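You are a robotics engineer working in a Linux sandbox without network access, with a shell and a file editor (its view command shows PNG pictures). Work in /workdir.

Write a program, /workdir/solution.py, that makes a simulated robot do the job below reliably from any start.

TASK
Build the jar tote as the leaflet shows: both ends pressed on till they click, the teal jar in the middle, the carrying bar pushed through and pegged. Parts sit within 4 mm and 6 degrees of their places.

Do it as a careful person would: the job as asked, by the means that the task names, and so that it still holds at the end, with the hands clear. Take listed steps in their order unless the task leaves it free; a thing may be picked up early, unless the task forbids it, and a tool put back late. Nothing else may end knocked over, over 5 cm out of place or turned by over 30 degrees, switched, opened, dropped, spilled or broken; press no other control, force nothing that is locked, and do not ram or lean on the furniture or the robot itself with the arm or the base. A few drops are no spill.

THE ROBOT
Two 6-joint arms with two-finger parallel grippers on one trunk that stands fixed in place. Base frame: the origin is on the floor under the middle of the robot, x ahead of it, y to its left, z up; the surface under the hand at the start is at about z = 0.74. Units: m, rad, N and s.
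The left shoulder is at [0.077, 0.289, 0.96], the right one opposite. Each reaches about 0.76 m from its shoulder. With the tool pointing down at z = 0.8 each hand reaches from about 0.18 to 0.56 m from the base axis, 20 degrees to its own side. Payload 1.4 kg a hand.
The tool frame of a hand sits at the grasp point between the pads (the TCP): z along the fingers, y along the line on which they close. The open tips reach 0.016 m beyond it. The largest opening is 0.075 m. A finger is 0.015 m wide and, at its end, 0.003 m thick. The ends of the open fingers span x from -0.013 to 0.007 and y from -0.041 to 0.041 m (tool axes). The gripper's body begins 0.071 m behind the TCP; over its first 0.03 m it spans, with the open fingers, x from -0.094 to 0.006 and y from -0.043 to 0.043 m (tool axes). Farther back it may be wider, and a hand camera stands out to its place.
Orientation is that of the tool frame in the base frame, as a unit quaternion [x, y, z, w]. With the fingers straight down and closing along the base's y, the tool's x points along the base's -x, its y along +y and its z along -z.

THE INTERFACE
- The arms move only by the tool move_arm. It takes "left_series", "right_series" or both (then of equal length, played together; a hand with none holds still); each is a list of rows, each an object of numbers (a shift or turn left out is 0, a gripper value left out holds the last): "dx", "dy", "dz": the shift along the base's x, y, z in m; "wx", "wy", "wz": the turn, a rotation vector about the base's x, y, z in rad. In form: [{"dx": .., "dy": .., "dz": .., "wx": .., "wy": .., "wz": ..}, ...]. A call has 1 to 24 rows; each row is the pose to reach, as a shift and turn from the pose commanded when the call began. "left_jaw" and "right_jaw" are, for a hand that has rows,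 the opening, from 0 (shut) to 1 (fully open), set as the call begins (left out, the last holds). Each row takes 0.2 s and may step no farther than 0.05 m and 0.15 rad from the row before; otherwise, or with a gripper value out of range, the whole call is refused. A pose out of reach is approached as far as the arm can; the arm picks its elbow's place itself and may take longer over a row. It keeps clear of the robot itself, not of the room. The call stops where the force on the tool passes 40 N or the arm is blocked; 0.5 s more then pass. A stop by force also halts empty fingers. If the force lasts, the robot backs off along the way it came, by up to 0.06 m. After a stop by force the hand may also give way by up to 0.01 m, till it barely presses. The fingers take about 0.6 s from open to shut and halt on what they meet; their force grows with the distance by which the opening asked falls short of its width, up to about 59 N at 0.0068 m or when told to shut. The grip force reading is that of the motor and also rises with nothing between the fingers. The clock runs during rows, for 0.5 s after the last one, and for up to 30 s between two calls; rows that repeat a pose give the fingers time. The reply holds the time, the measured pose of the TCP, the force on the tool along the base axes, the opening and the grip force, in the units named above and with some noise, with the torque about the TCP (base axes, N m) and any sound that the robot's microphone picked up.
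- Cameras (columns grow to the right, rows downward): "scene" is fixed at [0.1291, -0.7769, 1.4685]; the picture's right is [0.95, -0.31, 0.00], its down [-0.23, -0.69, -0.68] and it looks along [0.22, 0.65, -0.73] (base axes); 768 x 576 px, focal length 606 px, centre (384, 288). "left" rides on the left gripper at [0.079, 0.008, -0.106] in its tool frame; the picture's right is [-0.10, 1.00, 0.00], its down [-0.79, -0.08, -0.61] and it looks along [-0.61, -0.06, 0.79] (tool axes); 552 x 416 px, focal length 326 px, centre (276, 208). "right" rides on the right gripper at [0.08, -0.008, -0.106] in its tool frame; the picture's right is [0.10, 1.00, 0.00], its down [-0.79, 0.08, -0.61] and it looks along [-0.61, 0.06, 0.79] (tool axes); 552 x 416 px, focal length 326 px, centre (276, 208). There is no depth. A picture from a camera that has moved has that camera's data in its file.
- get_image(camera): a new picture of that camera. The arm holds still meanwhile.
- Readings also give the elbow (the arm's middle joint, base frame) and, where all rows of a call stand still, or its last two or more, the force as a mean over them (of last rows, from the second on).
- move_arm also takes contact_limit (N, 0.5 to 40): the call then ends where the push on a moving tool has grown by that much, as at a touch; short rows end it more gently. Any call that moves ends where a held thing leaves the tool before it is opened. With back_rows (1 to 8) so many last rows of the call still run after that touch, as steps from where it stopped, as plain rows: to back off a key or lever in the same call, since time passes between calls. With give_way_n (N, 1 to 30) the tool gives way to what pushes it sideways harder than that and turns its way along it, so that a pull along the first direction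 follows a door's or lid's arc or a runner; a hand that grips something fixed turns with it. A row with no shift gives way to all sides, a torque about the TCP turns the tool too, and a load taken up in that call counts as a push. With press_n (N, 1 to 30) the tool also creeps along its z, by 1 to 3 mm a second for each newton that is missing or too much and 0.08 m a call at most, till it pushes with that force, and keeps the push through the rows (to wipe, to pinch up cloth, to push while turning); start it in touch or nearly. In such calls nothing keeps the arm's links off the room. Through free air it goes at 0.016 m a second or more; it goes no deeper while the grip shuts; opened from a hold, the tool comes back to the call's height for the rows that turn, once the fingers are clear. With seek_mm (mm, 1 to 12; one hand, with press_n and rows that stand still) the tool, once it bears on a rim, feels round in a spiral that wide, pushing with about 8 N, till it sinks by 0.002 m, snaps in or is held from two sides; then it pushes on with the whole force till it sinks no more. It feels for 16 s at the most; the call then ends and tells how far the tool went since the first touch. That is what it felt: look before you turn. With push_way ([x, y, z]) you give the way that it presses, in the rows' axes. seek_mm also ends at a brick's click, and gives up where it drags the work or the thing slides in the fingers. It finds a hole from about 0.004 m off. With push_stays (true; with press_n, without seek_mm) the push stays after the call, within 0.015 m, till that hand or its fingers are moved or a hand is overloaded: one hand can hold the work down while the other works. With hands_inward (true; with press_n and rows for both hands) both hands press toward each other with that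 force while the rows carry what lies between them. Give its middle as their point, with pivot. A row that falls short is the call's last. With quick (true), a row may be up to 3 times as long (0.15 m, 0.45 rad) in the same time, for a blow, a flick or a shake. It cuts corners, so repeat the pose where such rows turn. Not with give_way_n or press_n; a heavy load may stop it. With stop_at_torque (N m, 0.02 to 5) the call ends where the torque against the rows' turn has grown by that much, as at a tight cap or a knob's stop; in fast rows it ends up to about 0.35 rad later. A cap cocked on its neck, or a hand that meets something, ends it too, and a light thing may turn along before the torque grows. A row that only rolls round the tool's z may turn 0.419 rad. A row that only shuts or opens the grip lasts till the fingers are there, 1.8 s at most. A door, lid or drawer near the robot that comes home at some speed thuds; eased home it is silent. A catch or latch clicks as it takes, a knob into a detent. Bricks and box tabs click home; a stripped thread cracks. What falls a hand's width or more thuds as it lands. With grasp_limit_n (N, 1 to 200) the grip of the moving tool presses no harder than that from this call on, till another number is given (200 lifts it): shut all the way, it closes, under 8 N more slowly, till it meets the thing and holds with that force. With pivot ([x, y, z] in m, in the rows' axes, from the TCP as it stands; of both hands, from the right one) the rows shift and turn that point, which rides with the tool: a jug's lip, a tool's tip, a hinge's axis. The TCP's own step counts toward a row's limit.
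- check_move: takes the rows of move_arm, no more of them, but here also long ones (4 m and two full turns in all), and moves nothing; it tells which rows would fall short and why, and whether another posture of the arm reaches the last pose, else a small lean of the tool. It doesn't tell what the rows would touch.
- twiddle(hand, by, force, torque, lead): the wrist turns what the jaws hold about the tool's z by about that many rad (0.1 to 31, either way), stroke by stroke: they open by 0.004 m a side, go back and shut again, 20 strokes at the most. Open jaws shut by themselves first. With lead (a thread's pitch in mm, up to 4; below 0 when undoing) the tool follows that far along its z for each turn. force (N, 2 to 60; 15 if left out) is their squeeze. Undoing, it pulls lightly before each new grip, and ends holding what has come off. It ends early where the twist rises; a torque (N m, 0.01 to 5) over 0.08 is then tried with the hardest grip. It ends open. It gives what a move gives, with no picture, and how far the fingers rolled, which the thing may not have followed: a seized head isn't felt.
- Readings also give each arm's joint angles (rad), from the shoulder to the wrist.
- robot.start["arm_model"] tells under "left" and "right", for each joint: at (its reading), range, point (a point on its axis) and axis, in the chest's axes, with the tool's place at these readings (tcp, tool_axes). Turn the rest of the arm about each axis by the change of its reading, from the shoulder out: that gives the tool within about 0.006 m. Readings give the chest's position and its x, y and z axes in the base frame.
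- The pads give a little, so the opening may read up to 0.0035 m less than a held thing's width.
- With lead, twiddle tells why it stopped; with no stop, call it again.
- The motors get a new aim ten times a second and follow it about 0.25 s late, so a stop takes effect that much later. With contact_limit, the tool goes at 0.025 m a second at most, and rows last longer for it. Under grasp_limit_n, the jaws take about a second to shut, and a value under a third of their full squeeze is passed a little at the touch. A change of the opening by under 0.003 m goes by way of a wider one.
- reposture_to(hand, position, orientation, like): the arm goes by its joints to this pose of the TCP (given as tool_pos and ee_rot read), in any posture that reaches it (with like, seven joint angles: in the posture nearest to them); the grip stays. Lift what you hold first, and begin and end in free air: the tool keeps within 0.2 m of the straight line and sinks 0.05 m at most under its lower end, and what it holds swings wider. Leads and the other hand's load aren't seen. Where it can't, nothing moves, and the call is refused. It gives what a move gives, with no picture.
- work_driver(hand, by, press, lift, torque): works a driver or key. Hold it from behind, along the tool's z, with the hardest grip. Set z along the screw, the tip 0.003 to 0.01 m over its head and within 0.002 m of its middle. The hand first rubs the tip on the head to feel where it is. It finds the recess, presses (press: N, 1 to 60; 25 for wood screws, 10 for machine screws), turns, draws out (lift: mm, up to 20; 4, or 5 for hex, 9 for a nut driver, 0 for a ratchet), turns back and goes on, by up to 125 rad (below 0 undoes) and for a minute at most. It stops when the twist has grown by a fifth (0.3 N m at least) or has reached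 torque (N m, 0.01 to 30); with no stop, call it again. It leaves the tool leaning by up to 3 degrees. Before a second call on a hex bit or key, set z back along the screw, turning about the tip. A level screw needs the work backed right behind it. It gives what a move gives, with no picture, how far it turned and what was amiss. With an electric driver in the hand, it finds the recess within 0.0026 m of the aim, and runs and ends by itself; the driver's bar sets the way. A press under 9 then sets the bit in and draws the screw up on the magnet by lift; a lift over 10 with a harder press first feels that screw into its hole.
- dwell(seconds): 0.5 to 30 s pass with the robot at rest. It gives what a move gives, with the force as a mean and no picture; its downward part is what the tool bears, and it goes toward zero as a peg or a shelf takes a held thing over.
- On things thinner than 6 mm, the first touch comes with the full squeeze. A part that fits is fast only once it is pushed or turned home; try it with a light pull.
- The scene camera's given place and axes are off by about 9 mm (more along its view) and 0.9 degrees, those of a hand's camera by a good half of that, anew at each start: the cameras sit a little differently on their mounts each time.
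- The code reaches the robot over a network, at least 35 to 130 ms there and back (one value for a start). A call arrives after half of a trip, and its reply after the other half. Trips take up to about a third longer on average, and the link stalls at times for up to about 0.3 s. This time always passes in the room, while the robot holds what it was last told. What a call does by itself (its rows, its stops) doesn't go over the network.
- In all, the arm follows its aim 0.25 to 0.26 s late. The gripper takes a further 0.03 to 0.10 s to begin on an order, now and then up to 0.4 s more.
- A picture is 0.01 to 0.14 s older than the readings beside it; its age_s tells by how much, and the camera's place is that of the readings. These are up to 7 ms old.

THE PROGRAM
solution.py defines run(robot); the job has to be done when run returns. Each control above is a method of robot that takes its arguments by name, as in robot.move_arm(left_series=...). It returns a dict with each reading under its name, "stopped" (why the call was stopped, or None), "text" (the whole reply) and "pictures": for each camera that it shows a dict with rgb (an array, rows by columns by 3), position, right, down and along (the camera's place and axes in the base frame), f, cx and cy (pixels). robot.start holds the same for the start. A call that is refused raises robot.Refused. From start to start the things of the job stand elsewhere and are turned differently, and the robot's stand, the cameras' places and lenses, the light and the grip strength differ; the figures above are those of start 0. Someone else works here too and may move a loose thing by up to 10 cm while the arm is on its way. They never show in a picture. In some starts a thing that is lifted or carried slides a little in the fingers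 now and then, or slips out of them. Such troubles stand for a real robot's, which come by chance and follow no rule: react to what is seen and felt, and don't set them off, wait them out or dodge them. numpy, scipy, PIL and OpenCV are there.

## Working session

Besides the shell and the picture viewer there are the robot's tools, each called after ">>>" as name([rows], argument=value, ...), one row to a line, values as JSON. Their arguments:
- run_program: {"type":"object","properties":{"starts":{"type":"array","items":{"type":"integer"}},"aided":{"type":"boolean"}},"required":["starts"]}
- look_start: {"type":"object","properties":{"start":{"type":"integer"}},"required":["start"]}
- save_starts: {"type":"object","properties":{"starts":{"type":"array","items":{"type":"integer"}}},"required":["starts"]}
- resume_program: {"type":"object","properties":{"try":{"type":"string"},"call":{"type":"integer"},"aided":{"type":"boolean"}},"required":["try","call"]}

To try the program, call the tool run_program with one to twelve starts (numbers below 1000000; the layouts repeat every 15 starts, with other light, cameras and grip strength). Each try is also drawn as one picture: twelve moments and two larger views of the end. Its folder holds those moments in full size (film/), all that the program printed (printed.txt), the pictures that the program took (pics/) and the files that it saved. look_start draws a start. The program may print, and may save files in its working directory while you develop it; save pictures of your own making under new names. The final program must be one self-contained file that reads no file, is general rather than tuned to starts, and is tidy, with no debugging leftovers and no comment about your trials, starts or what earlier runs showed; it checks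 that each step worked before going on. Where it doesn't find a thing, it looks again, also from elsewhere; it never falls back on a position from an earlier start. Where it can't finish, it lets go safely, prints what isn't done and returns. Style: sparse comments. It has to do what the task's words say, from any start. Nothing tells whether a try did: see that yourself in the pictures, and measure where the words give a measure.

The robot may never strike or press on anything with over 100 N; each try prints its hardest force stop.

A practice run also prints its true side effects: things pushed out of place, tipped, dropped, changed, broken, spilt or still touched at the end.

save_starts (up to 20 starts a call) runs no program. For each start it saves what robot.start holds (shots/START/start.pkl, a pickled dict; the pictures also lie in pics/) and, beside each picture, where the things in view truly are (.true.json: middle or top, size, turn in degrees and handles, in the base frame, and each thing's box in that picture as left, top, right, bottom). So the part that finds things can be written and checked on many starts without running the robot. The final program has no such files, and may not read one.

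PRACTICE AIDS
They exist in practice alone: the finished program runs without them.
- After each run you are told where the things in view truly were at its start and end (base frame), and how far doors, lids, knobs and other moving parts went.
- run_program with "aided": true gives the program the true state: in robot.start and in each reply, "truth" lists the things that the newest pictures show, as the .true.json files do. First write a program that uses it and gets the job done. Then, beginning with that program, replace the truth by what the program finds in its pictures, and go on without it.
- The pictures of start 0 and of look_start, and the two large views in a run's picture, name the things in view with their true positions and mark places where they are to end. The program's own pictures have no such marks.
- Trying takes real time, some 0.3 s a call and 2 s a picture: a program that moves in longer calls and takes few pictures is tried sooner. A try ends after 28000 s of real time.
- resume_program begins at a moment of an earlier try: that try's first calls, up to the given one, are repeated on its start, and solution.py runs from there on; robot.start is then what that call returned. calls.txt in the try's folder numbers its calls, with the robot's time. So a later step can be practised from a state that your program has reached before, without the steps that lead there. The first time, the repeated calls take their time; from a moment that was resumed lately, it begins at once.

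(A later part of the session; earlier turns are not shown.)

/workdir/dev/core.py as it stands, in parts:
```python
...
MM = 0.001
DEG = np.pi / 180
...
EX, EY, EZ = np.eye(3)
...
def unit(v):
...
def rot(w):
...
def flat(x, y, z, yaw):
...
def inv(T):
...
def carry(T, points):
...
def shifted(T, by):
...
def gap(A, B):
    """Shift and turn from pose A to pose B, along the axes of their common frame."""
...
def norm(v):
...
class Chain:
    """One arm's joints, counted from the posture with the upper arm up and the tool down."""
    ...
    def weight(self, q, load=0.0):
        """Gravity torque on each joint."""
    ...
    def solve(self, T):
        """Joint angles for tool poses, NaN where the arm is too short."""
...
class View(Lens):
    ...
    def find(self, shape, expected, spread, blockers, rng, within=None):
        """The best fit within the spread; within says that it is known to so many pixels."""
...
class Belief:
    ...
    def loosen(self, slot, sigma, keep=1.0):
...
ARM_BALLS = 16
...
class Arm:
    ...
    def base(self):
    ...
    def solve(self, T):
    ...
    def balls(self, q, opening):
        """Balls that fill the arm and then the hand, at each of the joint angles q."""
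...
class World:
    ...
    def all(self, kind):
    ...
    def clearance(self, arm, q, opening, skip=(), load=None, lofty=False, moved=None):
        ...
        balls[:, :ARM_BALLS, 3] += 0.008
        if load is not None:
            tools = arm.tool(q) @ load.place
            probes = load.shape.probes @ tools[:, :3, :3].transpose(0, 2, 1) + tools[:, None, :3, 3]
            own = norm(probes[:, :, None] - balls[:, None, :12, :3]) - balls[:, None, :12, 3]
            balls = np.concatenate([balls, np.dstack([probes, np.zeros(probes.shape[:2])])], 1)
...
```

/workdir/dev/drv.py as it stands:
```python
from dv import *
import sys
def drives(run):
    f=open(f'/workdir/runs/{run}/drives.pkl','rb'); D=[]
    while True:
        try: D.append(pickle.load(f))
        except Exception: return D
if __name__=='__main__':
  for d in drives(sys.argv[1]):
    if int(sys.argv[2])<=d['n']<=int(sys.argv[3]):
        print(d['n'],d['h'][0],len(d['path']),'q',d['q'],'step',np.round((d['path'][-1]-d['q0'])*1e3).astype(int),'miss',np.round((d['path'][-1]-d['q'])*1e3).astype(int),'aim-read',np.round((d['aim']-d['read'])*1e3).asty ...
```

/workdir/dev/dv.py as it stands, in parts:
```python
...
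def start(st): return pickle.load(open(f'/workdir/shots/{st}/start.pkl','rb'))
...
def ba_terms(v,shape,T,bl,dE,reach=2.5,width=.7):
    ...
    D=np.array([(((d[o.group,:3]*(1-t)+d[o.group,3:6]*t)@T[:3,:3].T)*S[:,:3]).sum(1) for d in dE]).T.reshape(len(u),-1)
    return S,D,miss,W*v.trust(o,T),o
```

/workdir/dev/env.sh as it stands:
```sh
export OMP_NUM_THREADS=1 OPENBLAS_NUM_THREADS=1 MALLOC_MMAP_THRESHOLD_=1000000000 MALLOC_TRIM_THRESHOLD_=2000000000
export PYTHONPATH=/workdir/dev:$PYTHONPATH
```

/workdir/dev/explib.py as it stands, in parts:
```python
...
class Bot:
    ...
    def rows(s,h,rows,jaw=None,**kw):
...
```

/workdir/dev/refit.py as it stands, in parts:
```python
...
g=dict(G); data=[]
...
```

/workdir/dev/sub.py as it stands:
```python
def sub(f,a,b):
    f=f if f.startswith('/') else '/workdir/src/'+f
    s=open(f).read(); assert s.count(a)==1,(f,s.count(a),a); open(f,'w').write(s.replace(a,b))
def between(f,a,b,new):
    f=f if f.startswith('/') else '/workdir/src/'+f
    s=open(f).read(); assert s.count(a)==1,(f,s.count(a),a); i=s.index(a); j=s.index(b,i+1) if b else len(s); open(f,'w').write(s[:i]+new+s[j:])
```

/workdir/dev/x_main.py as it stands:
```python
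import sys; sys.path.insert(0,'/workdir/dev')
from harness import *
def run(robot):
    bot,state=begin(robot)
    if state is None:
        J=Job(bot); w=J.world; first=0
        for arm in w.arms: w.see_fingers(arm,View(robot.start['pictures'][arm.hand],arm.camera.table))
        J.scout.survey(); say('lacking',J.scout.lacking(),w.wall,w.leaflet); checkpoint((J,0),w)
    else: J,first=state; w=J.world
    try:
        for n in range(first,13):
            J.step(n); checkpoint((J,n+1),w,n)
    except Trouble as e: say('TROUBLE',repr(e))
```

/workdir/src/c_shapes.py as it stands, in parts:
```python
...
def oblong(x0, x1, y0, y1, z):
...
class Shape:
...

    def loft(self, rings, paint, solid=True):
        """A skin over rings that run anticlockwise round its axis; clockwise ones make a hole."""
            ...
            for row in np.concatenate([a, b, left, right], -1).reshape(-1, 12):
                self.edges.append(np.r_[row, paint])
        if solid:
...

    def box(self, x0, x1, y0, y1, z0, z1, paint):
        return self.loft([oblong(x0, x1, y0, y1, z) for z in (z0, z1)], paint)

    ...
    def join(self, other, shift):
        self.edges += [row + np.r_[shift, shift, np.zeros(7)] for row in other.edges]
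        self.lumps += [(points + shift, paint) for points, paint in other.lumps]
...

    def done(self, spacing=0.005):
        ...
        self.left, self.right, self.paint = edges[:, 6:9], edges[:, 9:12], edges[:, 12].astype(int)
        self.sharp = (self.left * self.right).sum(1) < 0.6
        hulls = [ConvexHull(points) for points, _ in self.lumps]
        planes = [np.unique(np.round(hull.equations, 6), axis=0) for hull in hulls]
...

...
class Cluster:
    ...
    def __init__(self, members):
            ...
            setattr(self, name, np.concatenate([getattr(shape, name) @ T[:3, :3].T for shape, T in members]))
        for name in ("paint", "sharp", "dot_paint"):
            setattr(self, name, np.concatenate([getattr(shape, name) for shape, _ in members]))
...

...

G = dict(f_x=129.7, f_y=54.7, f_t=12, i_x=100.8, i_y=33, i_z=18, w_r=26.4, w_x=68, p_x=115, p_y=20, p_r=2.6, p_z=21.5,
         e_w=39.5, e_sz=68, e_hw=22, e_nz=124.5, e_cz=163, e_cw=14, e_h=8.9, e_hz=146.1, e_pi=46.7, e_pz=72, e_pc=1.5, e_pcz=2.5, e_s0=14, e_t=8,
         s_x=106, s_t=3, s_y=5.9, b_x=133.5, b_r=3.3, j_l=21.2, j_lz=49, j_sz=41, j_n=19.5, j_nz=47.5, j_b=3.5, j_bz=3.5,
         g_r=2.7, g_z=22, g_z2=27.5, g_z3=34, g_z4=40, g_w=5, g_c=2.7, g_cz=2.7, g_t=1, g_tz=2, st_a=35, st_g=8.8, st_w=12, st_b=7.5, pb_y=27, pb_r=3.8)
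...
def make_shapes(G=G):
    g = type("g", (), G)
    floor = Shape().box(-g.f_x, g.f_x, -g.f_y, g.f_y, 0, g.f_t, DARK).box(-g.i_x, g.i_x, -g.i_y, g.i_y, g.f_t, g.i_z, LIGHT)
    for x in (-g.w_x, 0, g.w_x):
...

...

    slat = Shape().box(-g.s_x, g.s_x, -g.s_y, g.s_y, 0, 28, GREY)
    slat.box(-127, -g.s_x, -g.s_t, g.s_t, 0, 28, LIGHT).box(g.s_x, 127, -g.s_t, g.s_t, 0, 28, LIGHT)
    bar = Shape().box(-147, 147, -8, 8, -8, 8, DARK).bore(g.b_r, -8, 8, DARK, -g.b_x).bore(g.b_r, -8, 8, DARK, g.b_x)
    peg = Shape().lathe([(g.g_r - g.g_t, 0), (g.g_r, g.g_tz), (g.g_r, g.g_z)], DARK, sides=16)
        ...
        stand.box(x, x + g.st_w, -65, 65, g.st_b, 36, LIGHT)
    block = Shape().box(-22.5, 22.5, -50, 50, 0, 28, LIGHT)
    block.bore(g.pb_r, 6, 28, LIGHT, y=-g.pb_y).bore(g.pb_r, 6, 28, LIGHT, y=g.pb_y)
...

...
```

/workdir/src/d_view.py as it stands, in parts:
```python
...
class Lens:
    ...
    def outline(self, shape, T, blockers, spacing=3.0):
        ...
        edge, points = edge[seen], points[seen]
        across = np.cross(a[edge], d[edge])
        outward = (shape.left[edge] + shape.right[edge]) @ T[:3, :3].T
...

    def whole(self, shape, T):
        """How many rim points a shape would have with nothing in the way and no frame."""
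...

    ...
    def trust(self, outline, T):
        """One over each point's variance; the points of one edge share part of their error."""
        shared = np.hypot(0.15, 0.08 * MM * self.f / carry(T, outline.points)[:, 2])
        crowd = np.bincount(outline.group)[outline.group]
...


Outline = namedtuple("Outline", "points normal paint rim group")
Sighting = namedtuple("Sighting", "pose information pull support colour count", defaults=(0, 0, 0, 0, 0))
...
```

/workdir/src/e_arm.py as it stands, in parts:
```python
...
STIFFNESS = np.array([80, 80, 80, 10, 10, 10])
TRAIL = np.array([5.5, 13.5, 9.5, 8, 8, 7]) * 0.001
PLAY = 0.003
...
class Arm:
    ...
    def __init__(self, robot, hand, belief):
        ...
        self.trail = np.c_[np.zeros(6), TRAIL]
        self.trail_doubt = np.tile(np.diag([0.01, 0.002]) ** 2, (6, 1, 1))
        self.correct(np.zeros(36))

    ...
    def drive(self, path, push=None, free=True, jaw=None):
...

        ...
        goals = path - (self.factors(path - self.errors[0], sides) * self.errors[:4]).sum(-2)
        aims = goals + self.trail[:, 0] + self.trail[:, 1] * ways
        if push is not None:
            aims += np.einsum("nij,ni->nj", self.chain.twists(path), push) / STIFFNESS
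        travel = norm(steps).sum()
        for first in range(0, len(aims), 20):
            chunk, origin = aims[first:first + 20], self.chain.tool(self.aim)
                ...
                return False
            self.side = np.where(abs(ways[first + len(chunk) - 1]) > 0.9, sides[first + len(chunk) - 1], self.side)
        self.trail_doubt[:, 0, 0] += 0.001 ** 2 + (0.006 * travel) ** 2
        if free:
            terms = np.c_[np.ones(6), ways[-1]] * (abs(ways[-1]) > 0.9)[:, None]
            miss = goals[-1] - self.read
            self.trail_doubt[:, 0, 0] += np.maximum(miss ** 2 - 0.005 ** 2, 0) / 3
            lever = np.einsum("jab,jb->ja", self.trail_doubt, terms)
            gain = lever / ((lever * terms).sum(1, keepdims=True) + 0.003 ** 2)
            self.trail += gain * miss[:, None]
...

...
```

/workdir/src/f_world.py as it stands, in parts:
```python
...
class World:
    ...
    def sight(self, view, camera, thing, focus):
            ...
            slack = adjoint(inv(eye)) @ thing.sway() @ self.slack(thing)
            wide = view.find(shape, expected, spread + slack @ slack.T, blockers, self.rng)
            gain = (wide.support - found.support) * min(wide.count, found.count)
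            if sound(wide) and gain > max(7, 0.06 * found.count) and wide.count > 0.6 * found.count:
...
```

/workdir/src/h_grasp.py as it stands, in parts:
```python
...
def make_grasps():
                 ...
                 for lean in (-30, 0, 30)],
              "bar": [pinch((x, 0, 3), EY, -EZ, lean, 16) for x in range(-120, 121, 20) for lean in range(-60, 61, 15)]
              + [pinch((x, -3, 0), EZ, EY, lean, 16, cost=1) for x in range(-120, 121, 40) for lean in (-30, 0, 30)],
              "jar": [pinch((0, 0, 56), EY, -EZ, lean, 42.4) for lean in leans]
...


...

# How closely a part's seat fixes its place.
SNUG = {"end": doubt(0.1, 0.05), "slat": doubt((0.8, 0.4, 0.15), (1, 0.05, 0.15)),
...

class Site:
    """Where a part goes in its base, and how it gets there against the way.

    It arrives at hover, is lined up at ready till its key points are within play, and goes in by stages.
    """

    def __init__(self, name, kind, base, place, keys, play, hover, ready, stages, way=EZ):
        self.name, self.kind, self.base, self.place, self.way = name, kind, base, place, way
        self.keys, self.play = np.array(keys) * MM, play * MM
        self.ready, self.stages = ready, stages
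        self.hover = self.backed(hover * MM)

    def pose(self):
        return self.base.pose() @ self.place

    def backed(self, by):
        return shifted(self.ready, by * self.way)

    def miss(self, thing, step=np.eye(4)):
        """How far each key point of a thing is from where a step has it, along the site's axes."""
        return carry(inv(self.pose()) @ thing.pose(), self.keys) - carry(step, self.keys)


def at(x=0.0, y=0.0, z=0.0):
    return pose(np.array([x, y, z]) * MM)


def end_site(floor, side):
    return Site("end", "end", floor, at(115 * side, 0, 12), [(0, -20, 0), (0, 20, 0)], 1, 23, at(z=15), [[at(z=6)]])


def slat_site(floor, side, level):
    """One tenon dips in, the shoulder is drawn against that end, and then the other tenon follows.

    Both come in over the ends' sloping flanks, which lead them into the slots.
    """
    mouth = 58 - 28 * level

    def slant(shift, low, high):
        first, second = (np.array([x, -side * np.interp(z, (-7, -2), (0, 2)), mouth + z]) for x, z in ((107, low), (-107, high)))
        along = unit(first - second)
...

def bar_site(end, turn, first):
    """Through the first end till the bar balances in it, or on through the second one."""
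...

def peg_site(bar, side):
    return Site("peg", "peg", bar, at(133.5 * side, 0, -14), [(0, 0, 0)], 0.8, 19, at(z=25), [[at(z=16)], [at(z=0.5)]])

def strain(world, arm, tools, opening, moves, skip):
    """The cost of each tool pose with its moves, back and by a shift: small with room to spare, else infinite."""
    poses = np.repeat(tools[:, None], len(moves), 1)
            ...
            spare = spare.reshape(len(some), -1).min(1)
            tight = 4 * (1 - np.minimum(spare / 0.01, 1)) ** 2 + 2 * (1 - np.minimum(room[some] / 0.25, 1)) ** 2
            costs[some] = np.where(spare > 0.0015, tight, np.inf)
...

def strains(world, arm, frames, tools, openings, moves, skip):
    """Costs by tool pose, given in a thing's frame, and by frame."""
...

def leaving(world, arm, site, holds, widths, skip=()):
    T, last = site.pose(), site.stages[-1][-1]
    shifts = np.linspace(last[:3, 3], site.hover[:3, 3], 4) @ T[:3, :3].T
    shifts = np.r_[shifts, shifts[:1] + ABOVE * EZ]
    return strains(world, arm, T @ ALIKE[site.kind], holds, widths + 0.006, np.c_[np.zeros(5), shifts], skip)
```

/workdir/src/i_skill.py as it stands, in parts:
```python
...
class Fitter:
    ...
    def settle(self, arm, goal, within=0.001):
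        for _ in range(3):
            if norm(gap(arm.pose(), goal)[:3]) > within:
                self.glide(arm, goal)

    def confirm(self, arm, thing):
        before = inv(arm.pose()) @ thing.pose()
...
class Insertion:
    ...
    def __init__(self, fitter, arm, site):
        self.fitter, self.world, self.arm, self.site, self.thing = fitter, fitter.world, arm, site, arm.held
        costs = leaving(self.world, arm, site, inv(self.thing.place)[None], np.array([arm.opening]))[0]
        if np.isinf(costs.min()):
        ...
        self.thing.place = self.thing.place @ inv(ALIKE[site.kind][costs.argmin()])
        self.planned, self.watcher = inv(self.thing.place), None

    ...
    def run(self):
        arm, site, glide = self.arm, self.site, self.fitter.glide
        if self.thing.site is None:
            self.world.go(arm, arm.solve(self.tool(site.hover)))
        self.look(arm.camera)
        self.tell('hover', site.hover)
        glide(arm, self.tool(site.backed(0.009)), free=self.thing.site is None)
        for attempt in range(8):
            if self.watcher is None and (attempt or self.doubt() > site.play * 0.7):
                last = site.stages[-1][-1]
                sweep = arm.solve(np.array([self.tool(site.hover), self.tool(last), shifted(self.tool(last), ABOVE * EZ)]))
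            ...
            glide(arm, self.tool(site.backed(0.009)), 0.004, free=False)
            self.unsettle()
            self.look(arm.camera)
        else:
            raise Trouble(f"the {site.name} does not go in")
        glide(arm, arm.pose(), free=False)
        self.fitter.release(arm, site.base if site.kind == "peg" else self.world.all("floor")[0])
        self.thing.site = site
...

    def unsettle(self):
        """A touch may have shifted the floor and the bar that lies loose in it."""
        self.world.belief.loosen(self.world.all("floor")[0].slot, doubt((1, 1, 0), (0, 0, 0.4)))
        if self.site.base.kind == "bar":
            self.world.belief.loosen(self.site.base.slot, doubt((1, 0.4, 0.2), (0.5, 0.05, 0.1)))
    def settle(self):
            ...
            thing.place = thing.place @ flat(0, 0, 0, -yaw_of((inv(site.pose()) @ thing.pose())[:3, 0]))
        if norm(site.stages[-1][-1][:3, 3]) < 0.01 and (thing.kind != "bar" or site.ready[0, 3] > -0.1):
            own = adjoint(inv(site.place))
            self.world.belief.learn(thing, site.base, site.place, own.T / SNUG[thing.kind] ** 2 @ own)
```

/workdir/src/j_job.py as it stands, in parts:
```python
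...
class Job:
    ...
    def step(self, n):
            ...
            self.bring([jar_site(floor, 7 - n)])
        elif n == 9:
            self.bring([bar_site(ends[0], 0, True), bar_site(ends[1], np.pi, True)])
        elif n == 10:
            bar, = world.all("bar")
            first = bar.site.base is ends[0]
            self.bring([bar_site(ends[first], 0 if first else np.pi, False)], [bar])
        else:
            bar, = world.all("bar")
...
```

```bash
cd /workdir/dev; . env.sh; cat > t15.py <<'E'
from drv import *
S=start(0); rows=[]
for h in HANDS:
  ch=Chain(S,h)
  for rn in ('020_start0','019_start0'):
    D=[d for d in drives(rn) if d['h']==h and not(rn[:3]=='020' and d['n']>319) and not (rn[:3]=='019' and d['n']>195)]
    for i,d in enumerate(D):
      if not(d['free'] and d['ok'] and d['push'] is None): continue
      P=np.r_[d['q0'][None],d['path']]; st=np.diff(P,axis=0); s=np.sign(st[-1]); wt=ch.weight(d['read']); ld={'jar':.15,'teal jar':.15,'end':.1,'slat':.05,'bar':.05}.get(d['held'],0)
      run=np.zeros(6)
      for j in range(6):
        k=len(st)-1
        while k>0 and np.sign(st[k-1,j])==s[j]: k-=1
        run[j]=abs(P[-1,j]-P[k,j])
      rows.append(dict(key=(h,rn),i=i,n=d['n'],s=s,run=run,wt=wt,lw=ch.weight(d['read'],ld)-wt,y=(d['aim']-d['read'])*1e3,q=d['read'],last=abs(st[-3:].sum(0))*1e3,moved=(d['read']-d['r0'])*1e3,rows=len(st)))
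for j in range(6):
    R=[r for r in rows if r['run'][j]>.003 and r['moved'][j]*r['s'][j]>1.5]
    A=np.array([[1,r['s'][j],r['s'][j]*abs(r['wt'][j]),r['lw'][j],r['wt'][j],r['s'][j]*np.log(r['run'][j]/.03).clip(-3,1),r['s'][j]*min(r['last'][j],40)/10] for r in R]); y=np.array([r['y'][j] for r in R])
    c=np.linalg.solve(A.T@A+1e-2*np.eye(7),A.T@y); e=y-A@c
    for r,x in zip(R,e): r.setdefault('e',np.full(6,np.nan))[j]=x
    out=[]
    for same in (1,-1):
        for lo,hi in ((0,.03),(.03,.15),(.15,.5)):
            p=np.array([(e[a],e[b]) for a in range(len(R)) for b in range(max(0,a-4),a) if R[a]['key']==R[b]['key'] and R[a]['s'][j]*R[b]['s'][j]==same and lo<norm(R[a]['q']-R[b]['q'])<hi])
            out.append('%5.2f(%d)'%(np.corrcoef(p.T)[0,1],len(p)) if len(p)>4 else '-')
    print(j,len(R),c,'sd %.1f'%e.std(),*out)
E=np.array([r['e'] for r in rows if 'e' in r]); E=E[~np.isnan(E[:,1:4]).any(1)][:,1:4]; print(np.corrcoef(E.T),len(E))
for r in rows:
    if r['key']==('left','020_start0') and 70<r['n']<112: print(r['n'],r['rows'],'q',r['q'][1:4],'run',(r['run']*r['s']*1e3)[1:4].round(),'y',r['y'][1:4].round(),'wt',r['wt'][1:4])
E
python t15.py
```

```text
0 98 [ 0.73  3.9   0.    0.    0.   -0.24  0.78] sd 2.6 -0.42(11) -0.82(5)  0.02(25) -  0.51(6)  0.36(19)
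1 143 [ -0.23   0.34   1.22 -11.66  -0.11   0.03   1.35] sd 3.9  0.24(20)  0.22(36)  0.58(36)  0.13(12) -0.05(35)  0.14(42)
2 182 [ 3.43  0.89  1.08 -3.8  -1.14  0.8   1.28] sd 5.9  0.48(51)  0.21(56)  0.15(47)  0.46(47)  0.36(83) -0.16(36)
3 176 [ -1.     4.36   2.99 -63.34   0.41   1.55   0.32] sd 5.1  0.19(55)  0.24(51)  0.12(56)  0.15(48)  0.27(68) -0.12(26)
4 100 [ -0.42   4.23  11.47 -84.12  -5.54   0.46   1.21] sd 2.8 -0.06(13)  0.02(12)  0.41(24)  0.01(5) -0.41(11)  0.01(26)
5 115 [-0.89  4.06 -0.    1.84  0.    0.29  0.75] sd 3.4 -0.28(12)  0.39(13)  0.10(29) -0.10(10) -0.31(22) -0.05(32)
[[ 1.   -0.73  0.28]
 [-0.73  1.   -0.72]
 [ 0.28 -0.72  1.  ]] 125
72 21 q [ 0.29  0.   -0.59] run [  97.  380. -310.] y [  1.  10. -12.] wt [7.72 5.47 0.65]
74 6 q [ 0.28  0.06 -0.65] run [ -5.  49. -63.] y [-17.   8. -16.] wt [7.65 5.48 0.67]
79 7 q [ 0.28  0.09 -0.7 ] run [  5.  32. -46.] y [  7.   3. -10.] wt [7.65 5.47 0.69]
80 4 q [ 0.28  0.07 -0.68] run [  0. -23.  23.] y [  1. -15.   3.] wt [7.66 5.48 0.69]
81 4 q [ 0.28  0.1  -0.7 ] run [  3.  15. -17.] y [ 8. -5. -5.] wt [7.65 5.46 0.68]
82 5 q [ 0.28  0.07 -0.68] run [  0. -27.  26.] y [ -0. -23.  10.] wt [7.67 5.49 0.69]
83 4 q [ 0.28  0.08 -0.69] run [  3.  17. -15.] y [  7.   5. -10.] wt [7.68 5.48 0.69]
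84 3 q [ 0.28  0.07 -0.68] run [-2. -8. 14.] y [-17. -17.   6.] wt [7.67 5.48 0.68]
85 4 q [ 0.28  0.09 -0.7 ] run [  2.  16. -20.] y [ 7.  2. -8.] wt [7.68 5.47 0.68]
91 11 q [ 0.27  0.02 -0.62] run [ -18. -116.  135.] y [-12. -16.  10.] wt [7.62 5.52 0.7 ]
98 31 q [-0.15  1.05 -0.98] run [-417. 1068. -462.] y [-2.  2. -2.] wt [2.92 4.14 0.31]
100 10 q [ 0.01  1.12 -1.19] run [ 150.   67. -209.] y [10.  1. -1.] wt [3.4  3.33 0.28]
102 12 q [ 0.12  1.14 -1.34] run [ 113.   30. -159.] y [ 11.   7. -13.] wt [3.77 2.8  0.29]
107 25 q [ 0.48  0.07 -0.76] run [ 567. -995. -401.] y [  9. -14.  -9.] wt [8.76 5.1  0.51]
109 4 q [ 0.49  0.1  -0.79] run [  6.  21. -21.] y [11. -0. -2.] wt [8.74 5.05 0.51]
```

```bash
cd /workdir/dev; . env.sh; cat > /tmp/e3.py <<'E'
from sub import *
# rounded edges
sub('c_shapes.py','''    def loft(self, rings, paint, solid=True):''','''    def loft(self, rings, paint, solid=True, bevel=0):''')
sub('c_shapes.py','self.edges.append(np.r_[row, paint])','self.edges.append(np.r_[row, paint, bevel * MM])')
sub('c_shapes.py','''    def box(self, x0, x1, y0, y1, z0, z1, paint):
        return self.loft([oblong(x0, x1, y0, y1, z) for z in (z0, z1)], paint)''','''    def box(self, x0, x1, y0, y1, z0, z1, paint, bevel=0):
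        return self.loft([oblong(x0, x1, y0, y1, z) for z in (z0, z1)], paint, bevel=bevel)''')
sub('c_shapes.py','np.r_[shift, shift, np.zeros(7)]','np.r_[shift, shift, np.zeros(8)]')
sub('c_shapes.py','''        self.sharp = (self.left * self.right).sum(1) < 0.6
''','''        self.sharp, self.bevel = (self.left * self.right).sum(1) < 0.6, edges[:, 13]
''')
sub('c_shapes.py','("paint", "sharp", "dot_paint")','("paint", "sharp", "bevel", "dot_paint")')
sub('c_shapes.py','f_x=129.7, f_y=54.7,','f_x=130, f_y=55, f_b=1, s_b=0.8, b_b=1.2, pb_b=1, b_h=8, b_l=147,')
sub('c_shapes.py','s_y=5.9','s_y=6')
sub('c_shapes.py','0, g.f_t, DARK)','0, g.f_t, DARK, g.f_b)')
sub('c_shapes.py','0, 28, GREY)','0, 28, GREY, g.s_b)')
sub('c_shapes.py','Shape().box(-147, 147, -8, 8, -8, 8, DARK)','Shape().box(-g.b_l, g.b_l, -g.b_h, g.b_h, -g.b_h, g.b_h, DARK, g.b_b)')
sub('c_shapes.py','.bore(g.b_r, -8, 8, DARK, -g.b_x).bore(g.b_r, -8, 8, DARK, g.b_x)','.bore(g.b_r, -g.b_z, g.b_z, DARK, -g.b_x).bore(g.b_r, -g.b_z, g.b_z, DARK, g.b_x)')
sub('c_shapes.py','b_r=3.3,','b_r=3.3, b_z=7.8,')
sub('c_shapes.py','-50, 50, 0, 28, LIGHT)','-50, 50, 0, 28, LIGHT, g.pb_b)')
between('d_view.py','        across = np.cross(a[edge], d[edge])','    def whole(','''        across, rim, bevel = unit(np.cross(a[edge], d[edge])), (left != right)[edge], shape.bevel[edge]
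        outward = shape.left[edge] + shape.right[edge]
        across *= np.where((across @ T[:3, :3] * outward).sum(1) < 0, -1, 1)[:, None]
        bulge = np.where(rim[:, None], across @ T[:3, :3], unit(outward))
        points += bevel[:, None] * (bulge - outward)
        return Outline(points, unit(across[:, :2]), shape.paint[edge], rim, shape.group[edge], bevel)

''')
sub('d_view.py','''        shared = np.hypot(0.15, 0.08 * MM * self.f / carry(T, outline.points)[:, 2])''','''        vague = 0.08 * MM + outline.bevel * np.where(outline.rim, 0.05, 0.5)
        shared = np.hypot(0.15, vague * self.f / carry(T, outline.points)[:, 2])''')
sub('d_view.py','"points normal paint rim group"','"points normal paint rim group bevel"')
# arm
sub('e_arm.py','TRAIL = np.array([5.5, 13.5, 9.5, 8, 8, 7]) * 0.001','TRAIL = np.array([5, 3, 4.5, 5.5, 5.5, 5.5]) * 0.001\nTRAIL_BY_WEIGHT = np.array([0, 1.2, 1, 3.5, 10, 0]) * 0.001')
sub('e_arm.py','np.diag([0.01, 0.002]) ** 2','np.diag([0.005, 0.002]) ** 2')
sub('e_arm.py','''        aims = goals + self.trail[:, 0] + self.trail[:, 1] * ways
''','''        aims = goals + self.trail[:, 0] + (self.trail[:, 1] + TRAIL_BY_WEIGHT * abs(self.chain.weight(goals))) * ways
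''')
sub('e_arm.py','''        travel = norm(steps).sum()
''','''        lead = int(abs(aims[0] - self.aim).sum() / 0.07)
        aims = np.r_[np.linspace(self.aim, aims[0], lead + 1, endpoint=False)[1:], aims]
''')
sub('e_arm.py','''            self.side = np.where(abs(ways[first + len(chunk) - 1]) > 0.9, sides[first + len(chunk) - 1], self.side)
        self.trail_doubt[:, 0, 0] += 0.001 ** 2 + (0.006 * travel) ** 2
''','''        self.side, self.now = np.where(abs(ways[-1]) > 0.9, sides[-1], self.side), None
        self.trail_doubt[:, 0, 0] += 0.001 ** 2 + (0.002 * min(norm(steps).sum(), 1)) ** 2
''')
sub('e_arm.py','''            self.trail_doubt[:, 0, 0] += np.maximum(miss ** 2 - 0.005 ** 2, 0) / 3
''','')
sub('e_arm.py','+ 0.003 ** 2)','+ 0.004 ** 2)')
E
python /tmp/e3.py; python build.py; python - <<'E'
from sub import *
sub('/workdir/dev/dv.py','''    return S,D,miss''','''    X=carry(T,o.points); ed=np.array(shape.edges)[o.group]; tang=unit(np.cross(X,(ed[:,3:6]-ed[:,:3])@T[:3,:3].T))@T[:3,:3]
    ow=ed[:,6:9]+ed[:,9:12]; tang*=np.sign((tang*ow).sum(1))[:,None]; shift=np.where(o.rim[:,None],tang,unit(ow))-ow
    D=D+np.array([d[o.group,13] for d in dE]).T*((shift@T[:3,:3].T)*S[:,:3]).sum(1)[:,None]
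    return S,D,miss''')
E
time python refit.py f,i,w,s,b,pb 020_start0:336; time python refit.py j,e,p 020_start0:336
```

```text
1910 lines
96
f_x=129.95(0.24) f_y=55.08(0.11) f_b=1.55(0.49) s_b=0.53(0.12) b_b=0.52(0.38) pb_b=0.69(0.29) b_h=7.88(0.09) b_l=147.08(0.43) f_t=11.78(0.27) i_x=100.98(0.10) i_y=33.04(0.05) i_z=17.50(0.17) w_r=26.44(0.03) s_x=105.91(0.06) s_t=2.96(0.02) s_y=5.93(0.03) b_x=133.55(0.44) b_r=3.54(0.05) b_z=7.52(0.16) pb_y=26.92(0.10) pb_r=4.04(0.05) bias 0.02
f_x=129.93(0.25) f_y=55.11(0.12) f_b=1.92(0.50) s_b=0.47(0.11) b_b=0.63(0.45) pb_b=0.66(0.27) b_h=7.87(0.09) b_l=147.15(0.51) f_t=11.74(0.29) i_x=101.02(0.10) i_y=33.05(0.05) i_z=17.25(0.18) w_r=26.45(0.03) s_x=105.87(0.06) s_t=2.94(0.02) s_y=5.91(0.02) b_x=133.55(1.00) b_r=3.54(1.00) b_z=7.52(1.00) pb_y=26.91(0.09) pb_r=4.30(0.04) bias 0.03
f_x=129.96(0.26) f_y=55.13(0.12) f_b=1.99(0.52) s_b=0.45(0.11) b_b=0.67(0.45) pb_b=0.59(0.27) b_h=7.84(0.09) b_l=147.21(0.51) f_t=11.58(0.29) i_x=101.04(0.10) i_y=33.04(0.05) i_z=17.08(0.17) w_r=26.45(0.03) s_x=105.84(0.06) s_t=2.94(0.02) s_y=5.90(0.02) b_x=133.55(1.00) b_r=3.54(1.00) b_z=7.52(1.00) pb_y=26.95(0.09) pb_r=4.34(0.04) bias 0.03
71
p_y=19.97(0.10) p_r=2.75(0.10) p_z=22.30(0.29) e_w=39.46(0.04) e_sz=67.70(0.25) e_hw=21.90(0.06) e_nz=124.44(0.32) e_cz=163.14(0.16) e_cw=14.21(0.16) e_h=8.90(0.04) e_hz=146.08(0.08) e_pi=46.70(0.05) e_pz=71.85(0.11) e_pc=1.39(0.12) e_pcz=2.72(0.31) e_s0=13.99(0.11) e_t=7.94(0.02) j_l=21.33(0.03) j_lz=49.09(0.04) j_sz=40.45(0.10) j_n=19.64(0.69) j_nz=47.62(0.79) j_b=4.14(0.15) j_bz=3.71(0.13) bias -0.01
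p_y=19.94(0.10) p_r=2.89(0.09) p_z=22.16(0.26) e_w=39.45(0.04) e_sz=67.44(0.25) e_hw=21.86(0.06) e_nz=124.50(0.32) e_cz=163.20(0.15) e_cw=14.20(0.15) e_h=8.89(0.04) e_hz=146.07(0.08) e_pi=46.71(0.05) e_pz=71.81(0.11) e_pc=1.32(0.11) e_pcz=2.64(0.33) e_s0=13.97(0.11) e_t=7.91(0.02) j_l=21.36(0.03) j_lz=49.13(0.04) j_sz=40.18(0.10) j_n=20.14(0.14) j_nz=48.10(0.13) j_b=4.98(0.15) j_bz=3.93(0.12) bias -0.01
p_y=19.93(0.10) p_r=2.92(0.09) p_z=22.20(0.23) e_w=39.45(0.04) e_sz=67.21(0.25) e_hw=21.85(0.06) e_nz=124.55(0.32) e_cz=163.22(0.16) e_cw=14.19(0.15) e_h=8.90(0.04) e_hz=146.09(0.08) e_pi=46.72(0.04) e_pz=71.79(0.11) e_pc=1.25(0.11) e_pcz=2.59(0.32) e_s0=13.94(0.11) e_t=7.89(0.02) j_l=21.36(0.03) j_lz=49.13(0.04) j_sz=39.95(0.11) j_n=20.60(0.10) j_nz=48.51(0.09) j_b=5.33(0.24) j_bz=4.10(0.11) bias -0.01
real	0m15.173s
user	0m13.214s
sys	0m1.598s

real	0m11.822s
user	0m11.054s
sys	0m0.431s
```

```bash
cd /workdir/dev; . env.sh; cat > setg.py <<'E'
import re,sys
s=open('/workdir/src/c_shapes.py').read()
for a in sys.argv[1:]:
    k,v=a.split('='); s,n=re.subn(r'\b%s=[-\d.]+'%k,a,s); assert n==1,k
open('/workdir/src/c_shapes.py','w').write(s)
E
python setg.py f_b=1.4 s_b=0.5 b_b=0.7 pb_b=0.7 b_h=7.85 i_x=101 i_z=17.5 s_x=105.9 s_t=2.95 s_y=5.9 b_r=3.5 b_z=7.65 pb_r=4.3 p_r=2.9 p_z=22 e_w=39.45 e_sz=67.5 e_hw=21.9 e_cw=14.2 e_pc=1.3 e_pz=71.8 e_t=7.9 j_l=21.35 j_sz=40 j_n=20.6 j_nz=48.5 j_b=5.3 j_bz=4.1
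cat > /tmp/e4.py <<'E'
from sub import *
between('h_grasp.py','def bar_site(','def peg_site(','''def bar_site(end, turn, leg):
    """The tip through the first end, on till the bar balances there, and through the second end."""
    hole, tip = flat(0, 0, 0.1461, turn), [(147, 0, 0)]
    if leg == 0:
        droop = pose(R=rot(-4 * DEG * EY)) @ at(-95)
        return Site("bar", "bar", end, hole, tip, 0.6, 22, at(-158), [[at(-148)], [at(-95), droop]], -EX, (55, 85))
    if leg == 1:
        return Site("bar", "bar", end, hole, tip, 2, 0, at(-95), [[at(-45)], [at(0)]], -EX, (-130, -30))
    return Site("bar", "bar", end, hole @ at(-115), tip, 0.6, 72, at(-43), [[at(-33)], [at(0)]], -EX, (55, 85))


''')
sub('h_grasp.py','''    It arrives at hover, is lined up at ready till its key points are within play, and goes in by stages.
    """

    def __init__(self, name, kind, base, place, keys, play, hover, ready, stages, way=EZ):''','''    It arrives at hover, is lined up at ready till its key points are within play, and goes in by stages.
    It must be held within a span of its length.
    """

    def __init__(self, name, kind, base, place, keys, play, hover, ready, stages, way=EZ, span=(-150, 150)):''')
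sub('h_grasp.py','''        self.ready, self.stages = ready, stages
''','''        self.ready, self.stages, self.span = ready, stages, np.array(span) * MM
''')
sub('h_grasp.py','''"bar": [pinch((x, 0, 3), EY, -EZ, lean, 16) for x in range(-120, 121, 20) for lean in range(-60, 61, 15)]
              + [pinch((x, -3, 0), EZ, EY, lean, 16, cost=1) for x in range(-120, 121, 40) for lean in (-30, 0, 30)],''','''"bar": [pinch((x, 0, 2), EY, -EZ, lean, 16) for x in range(-120, 121, 15) for lean in range(-45, 46, 15)]
              + [pinch((x, -3, 0), EZ, EY, lean, 16, cost=1) for x in range(-120, 121, 30) for lean in (-30, 0, 30)],''')
between('h_grasp.py','def leaving(',None,'''def leaving(world, arm, site, holds, widths, skip=()):
    T, last = site.pose(), site.stages[-1][-1]
    shifts = np.linspace(last[:3, 3], site.hover[:3, 3], 4) @ T[:3, :3].T
    shifts = np.r_[shifts, shifts[:1] + ABOVE * EZ]
    load = carry(T @ site.hover, SHAPES[site.kind].probes)
    costs = strains(world, arm, T @ ALIKE[site.kind], holds, widths + 0.006, np.c_[np.zeros(5), shifts], skip, load)
    tools = ALIKE[site.kind] @ holds[:, None]
    spots = (tools[..., :3, :3] @ PAD + tools[..., :3, 3])[..., 0]
    if site.kind == "bar":
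        costs += 3.0 * (site.play < MM) * (tools[..., 0, 0] < 0.5)
    return np.where((spots > site.span[0]) & (spots < site.span[1]), costs, np.inf)
''')
sub('h_grasp.py','def strain(world, arm, tools, opening, moves, skip):','def strain(world, arm, tools, opening, moves, skip, load):')
sub('h_grasp.py','''            tight = 4 *''','''            if load is not None:
                links = arm.balls(q[some, -2], opening)[:, :ARM_BALLS]
                spare = np.minimum(spare, (norm(links[:, :, None, :3] - load) - links[..., 3:]).min((1, 2)) - 0.008)
            tight = 4 *''')
sub('h_grasp.py','def strains(world, arm, frames, tools, openings, moves, skip):','def strains(world, arm, frames, tools, openings, moves, skip, load=None):')
sub('h_grasp.py','opening, moves, skip)\n        costs[openings','opening, moves, skip, load)\n        costs[openings')
between('j_job.py','''        elif n == 9:''','''        else:
            bar, = world.all("bar")
            self.bring([peg''','''        elif n == 9:
            self.bring([bar_site(ends[0], 0, 0), bar_site(ends[1], np.pi, 0)])
        elif n < 12:
            bar, = world.all("bar")
            first = bar.site.base is ends[0]
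            self.bring([bar_site(ends[first if n == 11 else not first], 0 if first else np.pi, n - 9)], [bar])
''')
sub('j_job.py','n - 11','n - 12')
sub('/workdir/dev/x_main.py','range(first,13)','range(first,14)')
E
python /tmp/e4.py; python build.py; sed -n '/def options/,/def step/p' ../src/j_job.py
```

```text
1923 lines
    def options(self, site, things):
        """The ways to bring one of the things to a site, cheapest first."""
        grasps, found = GRASPS[site.kind], []
        own = np.array([grasp.cost for grasp in grasps])
        for arm in self.world.arms:
            put = leaving(self.world, arm, site, np.array([grasp.hold for grasp in grasps]),
                          np.array([grasp.width for grasp in grasps]), [t for t in things if t.kind == "bar"]).min(1)
            for thing in things:
                take = taking(self.world, arm, thing, grasps)
                costs = own + put + take.min(1)
                best = costs.argmin()
                found.append((costs[best], site, arm, thing, grasps[best], ALIKE[site.kind][take[best].argmin()]))
        return found

    def bring(self, sites, things=None):
        things = things or [thing for thing in self.world.all(sites[0].kind) if thing.site is None]
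        cost, site, arm, thing, grasp, turn = min((each for site in sites for each in self.options(site, things)),
                                                  key=lambda each: each[0])
        trace('plan', site.name, cost, arm.hand, carry(grasp.hold, PAD) / MM, grasp.hold[:3, 2], 'tip', norm(gap(grasp.hold, grasp.take)[3:]) / DEG)
        if np.isinf(cost):
            raise Trouble(f"no hand can bring the {site.name}")
        thing.place = thing.place @ turn
        self.fitter.pick(arm, thing, grasp, lift=thing.site is None)
        trace('hold', gap(inv(grasp.hold), thing.place))
        Insertion(self.fitter, arm, site).run()
        return site, thing

    def step(self, n):
```

```bash
cd /workdir/dev; . env.sh; cat > /tmp/e5.py <<'E'
from sub import *
between('h_grasp.py','# How closely a part','def strain(','''class Site:
    """Where a part goes in its base, and how it gets there against the way.

    It arrives at hover, is lined up at ready till its key points are within play, and goes in by stages.
    It must be held within a span of its length. Snug tells how closely a final seat fixes it.
    """

    def __init__(self, name, kind, base, place, keys, play, hover, ready, stages, snug=None, way=EZ, span=(-150, 150)):
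        self.name, self.kind, self.base, self.place, self.way = name, kind, base, place, way
        self.keys, self.play, self.span = np.array(keys) * MM, play * MM, np.array(span) * MM
        self.ready, self.stages, self.snug = ready, stages, snug
        self.hover = self.backed(hover * MM)

    def pose(self):
        return self.base.pose() @ self.place

    def backed(self, by):
        return shifted(self.ready, by * self.way)

    def miss(self, thing, step=np.eye(4)):
        """How far each key point of a thing is from where a step has it, along the site's axes."""
        return carry(inv(self.pose()) @ thing.pose(), self.keys) - carry(step, self.keys)


def at(x=0.0, y=0.0, z=0.0):
    return pose(np.array([x, y, z]) * MM)


def end_site(floor, side):
    return Site("end", "end", floor, at(115 * side, 0, 12), [(0, -20, 0), (0, 20, 0)], 1, 23, at(z=15), [[at(z=6)]],
                doubt(0.1, 0.05))


def slat_site(floor, side, level):
    """One tenon dips in, the shoulder is drawn against that end, and then the other tenon follows.

    Both come in over the ends' sloping flanks, which lead them into the slots.
    """
    mouth = 58 - 28 * level

    def slant(shift, low, high):
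        first, second = (np.array([x, -side * np.interp(z, (-7, -2), (0, 2)), mouth + z]) for x, z in ((107, low), (-107, high)))
        along = unit(first - second)
        across = unit(np.cross(EZ, along))
        return pose(((first + second) / 2 + shift * EX) * MM, np.c_[along, across, np.cross(along, across)])

    stages = [[slant(-3, -2, 14), slant(-3, -9, 9)],
              [slant(3.5, -9, 9), slant(3.5, -9, 2), slant(3, -9, -2), slant(1.5, -13, -13)],
              [at(z=mouth - 18), at(z=-1)]]
    return Site(("lower slat", "upper slat")[level], "slat", floor, at(0, 43.1 * side, 26 + 28 * level),
                [(107, 0, 0), (-107, 0, 0)], 1.6, 15, slant(-3, 5, 20), stages, doubt((0.8, 0.4, 0.15), (1, 0.05, 0.15)))


def jar_site(floor, side):
    kind = "jar" if side else "teal jar"
    return Site(kind, kind, floor, at(68 * side, 0, 12), [(0, 0, 0)], 2, 68, at(z=11), [[at(z=-1)]],
                doubt((1, 1, 0.15), (0.2, 0.2, 90)))


def bar_site(end, turn, leg):
    """The tip through the first end, on till the bar balances there, and through the second end."""
    hole, tip = flat(0, 0, 0.1461, turn), [(147, 0, 0)]
    if leg == 0:
        droop = pose(R=rot(-4 * DEG * EY)) @ at(-95)
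        return Site("bar", "bar", end, hole, tip, 0.6, 22, at(-159), [[at(-148)], [at(-95), droop]], None, -EX, (50, 85))
    if leg == 1:
        return Site("bar", "bar", end, hole, tip, 3, 0, at(-95), [[at(-45)], [at(0)]], None, -EX, (-130, -25))
    return Site("bar", "bar", end, hole @ at(-115), tip, 0.6, 71, at(-44), [[at(-33)], [at(0)]],
                doubt((30, 0.6, 0.5), (0.7, 0.15, 0.25)), -EX, (50, 85))


def peg_site(bar, side):
    return Site("peg", "peg", bar, at(133.5 * side, 0, -14), [(0, 0, 0)], 0.8, 19, at(z=25), [[at(z=16)], [at(z=0.5)]],
                doubt((0.4, 0.4, 0.3), (1.5, 1.5, 90)))


''')
sub('i_skill.py','''        if norm(site.stages[-1][-1][:3, 3]) < 0.01 and (thing.kind != "bar" or site.ready[0, 3] > -0.1):''','''        if site.snug is not None:''')
sub('i_skill.py','SNUG[thing.kind]','site.snug')
between('i_skill.py','''        costs = leaving(self.world, arm, site, inv(self.thing.place)[None]''','''        self.planned,''','''        if self.thing.site is None:
            costs = leaving(self.world, arm, site, inv(self.thing.place)[None], np.array([arm.opening]))[0]
        else:
            costs = -np.einsum("ab,nab->n", (inv(site.pose()) @ self.thing.pose())[:3, :3], ALIKE[site.kind][:, :3, :3])
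        if np.isinf(costs.min()):
            raise Trouble(f"the {self.thing.kind} lies badly in the hand")
        self.thing.place = self.thing.place @ inv(ALIKE[site.kind][costs.argmin()])
''')
sub('i_skill.py','''            self.unsettle()
            self.look()
            self.tell('seen', last)
            if self.lag(last) > 0.004:
                return False
''','''            self.unsettle(gap(steps[0], last)[:3])
            self.look()
            self.tell('seen', last)
            if self.lag(last) > 0.0045 or self.site.base.misses:
                return False
''')
sub('i_skill.py','''    def unsettle(self):
        """A touch may have shifted the floor and the bar that lies loose in it."""
        self.world.belief.loosen(self.world.all("floor")[0].slot, doubt((1, 1, 0), (0, 0, 0.4)))
''','''    def unsettle(self, stroke=np.zeros(3)):
        """A touch may have shifted the floor, mostly along the stroke, and the bar that lies loose in it."""
        along = self.site.pose()[:3, :3] @ stroke * (1, 1, 0)
        along = np.r_[unit(along) * min(0.4 * norm(along), 0.004), 0, 0, 0]
        self.world.belief.loosen(self.world.all("floor")[0].slot, np.c_[np.diag(doubt((1, 1, 0), (0, 0, 0.4))), along])
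''')
sub('f_world.py','''            wide = view.find(shape, expected, spread + slack @ slack.T, blockers, self.rng)
''','''            for _ in range(3):
                wide = view.find(shape, expected, spread + slack @ slack.T, blockers, self.rng)
                if sound(wide) or sound(found):
                    break
''')
between('j_job.py','''                          np.array([grasp.width''','        return found','''                          np.array([grasp.width for grasp in grasps]), [t for t in things if t.kind == "bar"])
            for thing in things:
                take = taking(self.world, arm, thing, grasps)
                costs = own[:, None] + take + (put if thing.site else put.min(1, keepdims=True))
                best, turn = np.unravel_index(costs.argmin(), costs.shape)
                found.append((costs.min(), site, arm, thing, grasps[best], ALIKE[site.kind][turn]))
''')
E
python /tmp/e5.py; python build.py; cp x_main.py ../solution.py; python -c "import core"; echo /workdir/runs/020_start0/ck306.pkl > resume.txt
```

```text
1929 lines
```

>>> resume_program(try="020_start0", call=306, aided=true)

```text
start 0: the program ran to its end; ended at 719 s after 72 calls; force stops 0; side effects: none; picture: runs/021_start0/film.png
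truly, at the start (base frame, m): tote floor middle [0.384, -0.024, 0.751], turned -91.0 degrees; turned peg middle [0.24, -0.507, 0.766], turned 113.0 degrees; turned peg middle [0.31, -0.492, 0.766], turned 152.0 degrees; side slat middle [0.481, -0.038, 0.754], turned -93.0 degrees; side slat middle [0.293, 0.004, 0.754], turned -90.0 degrees; side slat middle [0.237, 0.205, 0.754], turned -94.0 degrees; side slat middle [0.396, 0.268, 0.754], turned 96.0 degrees; painted jar middle [0.447, -0.324, 0.77], turned -41.0 degrees; painted jar middle [0.257, -0.313, 0.77], turned 3.0 degrees; painted jar middle [0.33, -0.315, 0.77], turned -101.0 degrees; carrying bar middle [0.402, -0.235, 0.748], turned -5.0 degrees; tote end middle [0.519, 0.258, 0.833], turned -99.0 degrees; tote end middle [0.508, 0.189, 0.833], turned -99.0 degrees; slotted stand middle [0.513, 0.224, 0.758], turned -99.0 degrees; peg block middle [0.295, -0.405, 0.754], turned -90.0 degrees; leaflet middle [0.713, 0.013, 0.873], turned -87.0 degrees
truly, at the end (base frame, m): tote floor middle [0.383, -0.023, 0.751], turned -91.0 degrees; turned peg middle [0.24, -0.507, 0.766], turned 113.0 degrees; turned peg middle [0.31, -0.492, 0.766], turned 152.0 degrees; side slat middle [0.34, -0.023, 0.809], turned -91.0 degrees; side slat middle [0.426, -0.025, 0.781], turned -91.0 degrees; side slat middle [0.34, -0.023, 0.781], turned -91.0 degrees; side slat middle [0.427, -0.024, 0.809], turned 89.0 degrees; painted jar middle [0.382, -0.091, 0.782], turned 75.0 degrees; carrying bar middle [0.377, -0.231, 0.878], turned -93.0 degrees; tote end middle [0.386, 0.092, 0.838], turned -91.0 degrees; tote end middle [0.381, -0.149, 0.838], turned -91.0 degrees; peg block middle [0.295, -0.405, 0.754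], turned -90.0 degrees; small pink t-shirt middle [0.372, -0.606, 0.766]; leaflet middle [0.713, 0.013, 0.873], turned -87.0 degrees; slotted stand middle [0.513, 0.224, 0.758], turned -99.0 degrees
[356 t678 c9]    unsound end 0.10 0.48 89
[356 t678 c9] look left flo+ sla? sla? bar-* sla? sla? jar? end-* tea?
[356 t678 c9]    high [[-1.9, 0.4, -1.3]] tilt [-0.1  0.5 -0.2] sd 7.92 F [-1.1  0.7 -3.6]
[357 t681 c9]    near [[1.3, 0.3, -0.7]] tilt [ 0.4 -0.   0.1] sd 7.92 F [ 0.3  0.1 -2. ]
[358 t681 c9]    unsound bar 0.45 0.19 145
[358 t681 c10]    unsound end 0.16 0.62 90
[358 t681 c10]    wide floor 0.00 58 -> 1.03 54 [-0.1 -0.  -3.5  0.  -0.1 -0. ]
[358 t681 c10] look left flo+ sla? sla? bar-* sla? sla? jar? end-* tea?
[358 t681 c10]    seen [[1.3, -3.3, -0.7]] tilt [ 0.4 -0.   0.2] sd 8.09 F [ 0.3  0.1 -2. ]
[360 t685 c10]    near [[0.1, -2.1, -0.3]] tilt [ 0.2 -0.1 -0.3] sd 8.09 F [-2.6 -0.5 -1.6]
[361 t685 c10]    unsound bar 0.59 0.30 141
[361 t685 c10]    wide floor 0.28 51 -> 0.98 50 [-0.2 -0.  -1.9 -0.4  0.5  0. ]
[361 t685 c10] look left flo+ sla? sla? bar-* sla? sla? jar? end+* tea?
[361 t685 c10]    seen [[3.2, -4.1, -0.2]] tilt [ 0.2  0.1 -0. ] sd 8.12 F [-2.6 -0.5 -1.6]
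[363 t689 c10]    near [[-0.5, -0.8, -0.5]] tilt [ 0.1 -0.  -0.1] sd 8.12 F [-3.1 -1.3 -1.1]
[364 t689 c11]    unsound bar 0.55 0.29 128
[364 t689 c11] look left flo+ sla? sla? bar-* sla? sla? jar? end+* tea?
[364 t689 c11]    seen [[-0.8, -0.6, -0.6]] tilt [0.1 0.1 0.5] sd 7.93 F [-3.1 -1.3 -1.1]
[365 t693 c11]    in [[1.0, -2.1, 0.5]] tilt [ 0.2 -0.2 -0.1] sd 7.94 F [-1.6 -1.2  0.2]
[366 t693 c11]    unsound bar 0.38 0.32 237
[366 t693 c11] look left flo+ sla? sla? bar-* sla? sla? jar? end+* tea?
[366 t693 c11]    seen [[1.0, -2.0, 0.4]] tilt [ 0.2 -0.1  0. ] sd 7.94 F [-1.6 -1.2  0.2]
[367 t697 c11]    in [[1.2, -3.2, 0.1]] tilt [-0.1 -0.1 -0.4] sd 7.96 F [-2.2 -0.6 -1. ]
[368 t697 c12]    unsound bar 0.61 0.37 231
[368 t697 c12] look left flo+ sla? sla? bar-* sla? sla? jar? end+* tea?
[368 t697 c12]    seen [[-1.4, -2.8, 0.2]] tilt [-0.1 -0.2 -0.1] sd 7.96 F [-2.2 -0.6 -1. ]
[372 t703 c12] look right flo+ sla? sla? bar+* sla? sla? jar? end+* tea?
[373 t703 c13]    unsound bar 0.30 0.30 226
[373 t703 c13]    unsound end 0.19 0.38 110
[373 t703 c13] look left flo+ sla? sla? bar-* sla? sla? jar? end-* tea?
[373 t703 c13]    left [[-0.4, -6.4, 1.9]] tilt [-0.5 -1.8 -1.4] sd 6.75 F [-0.6 -0.5 -1.7]
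[373 t703 c13] == checkpoint 10
[373 t703 c13] plan bar 0.25 left [-60.   0.   2.] [ 0.5   0.   -0.87] tip 0
[378 t719 c13]    unsound bar 0.22 0.20 142
[378 t719 c14] look left flo+ sla? sla? bar-* sla? sla? jar? end?
[378 t719 c14] TROUBLE Moved('the bar is not where it was')
```

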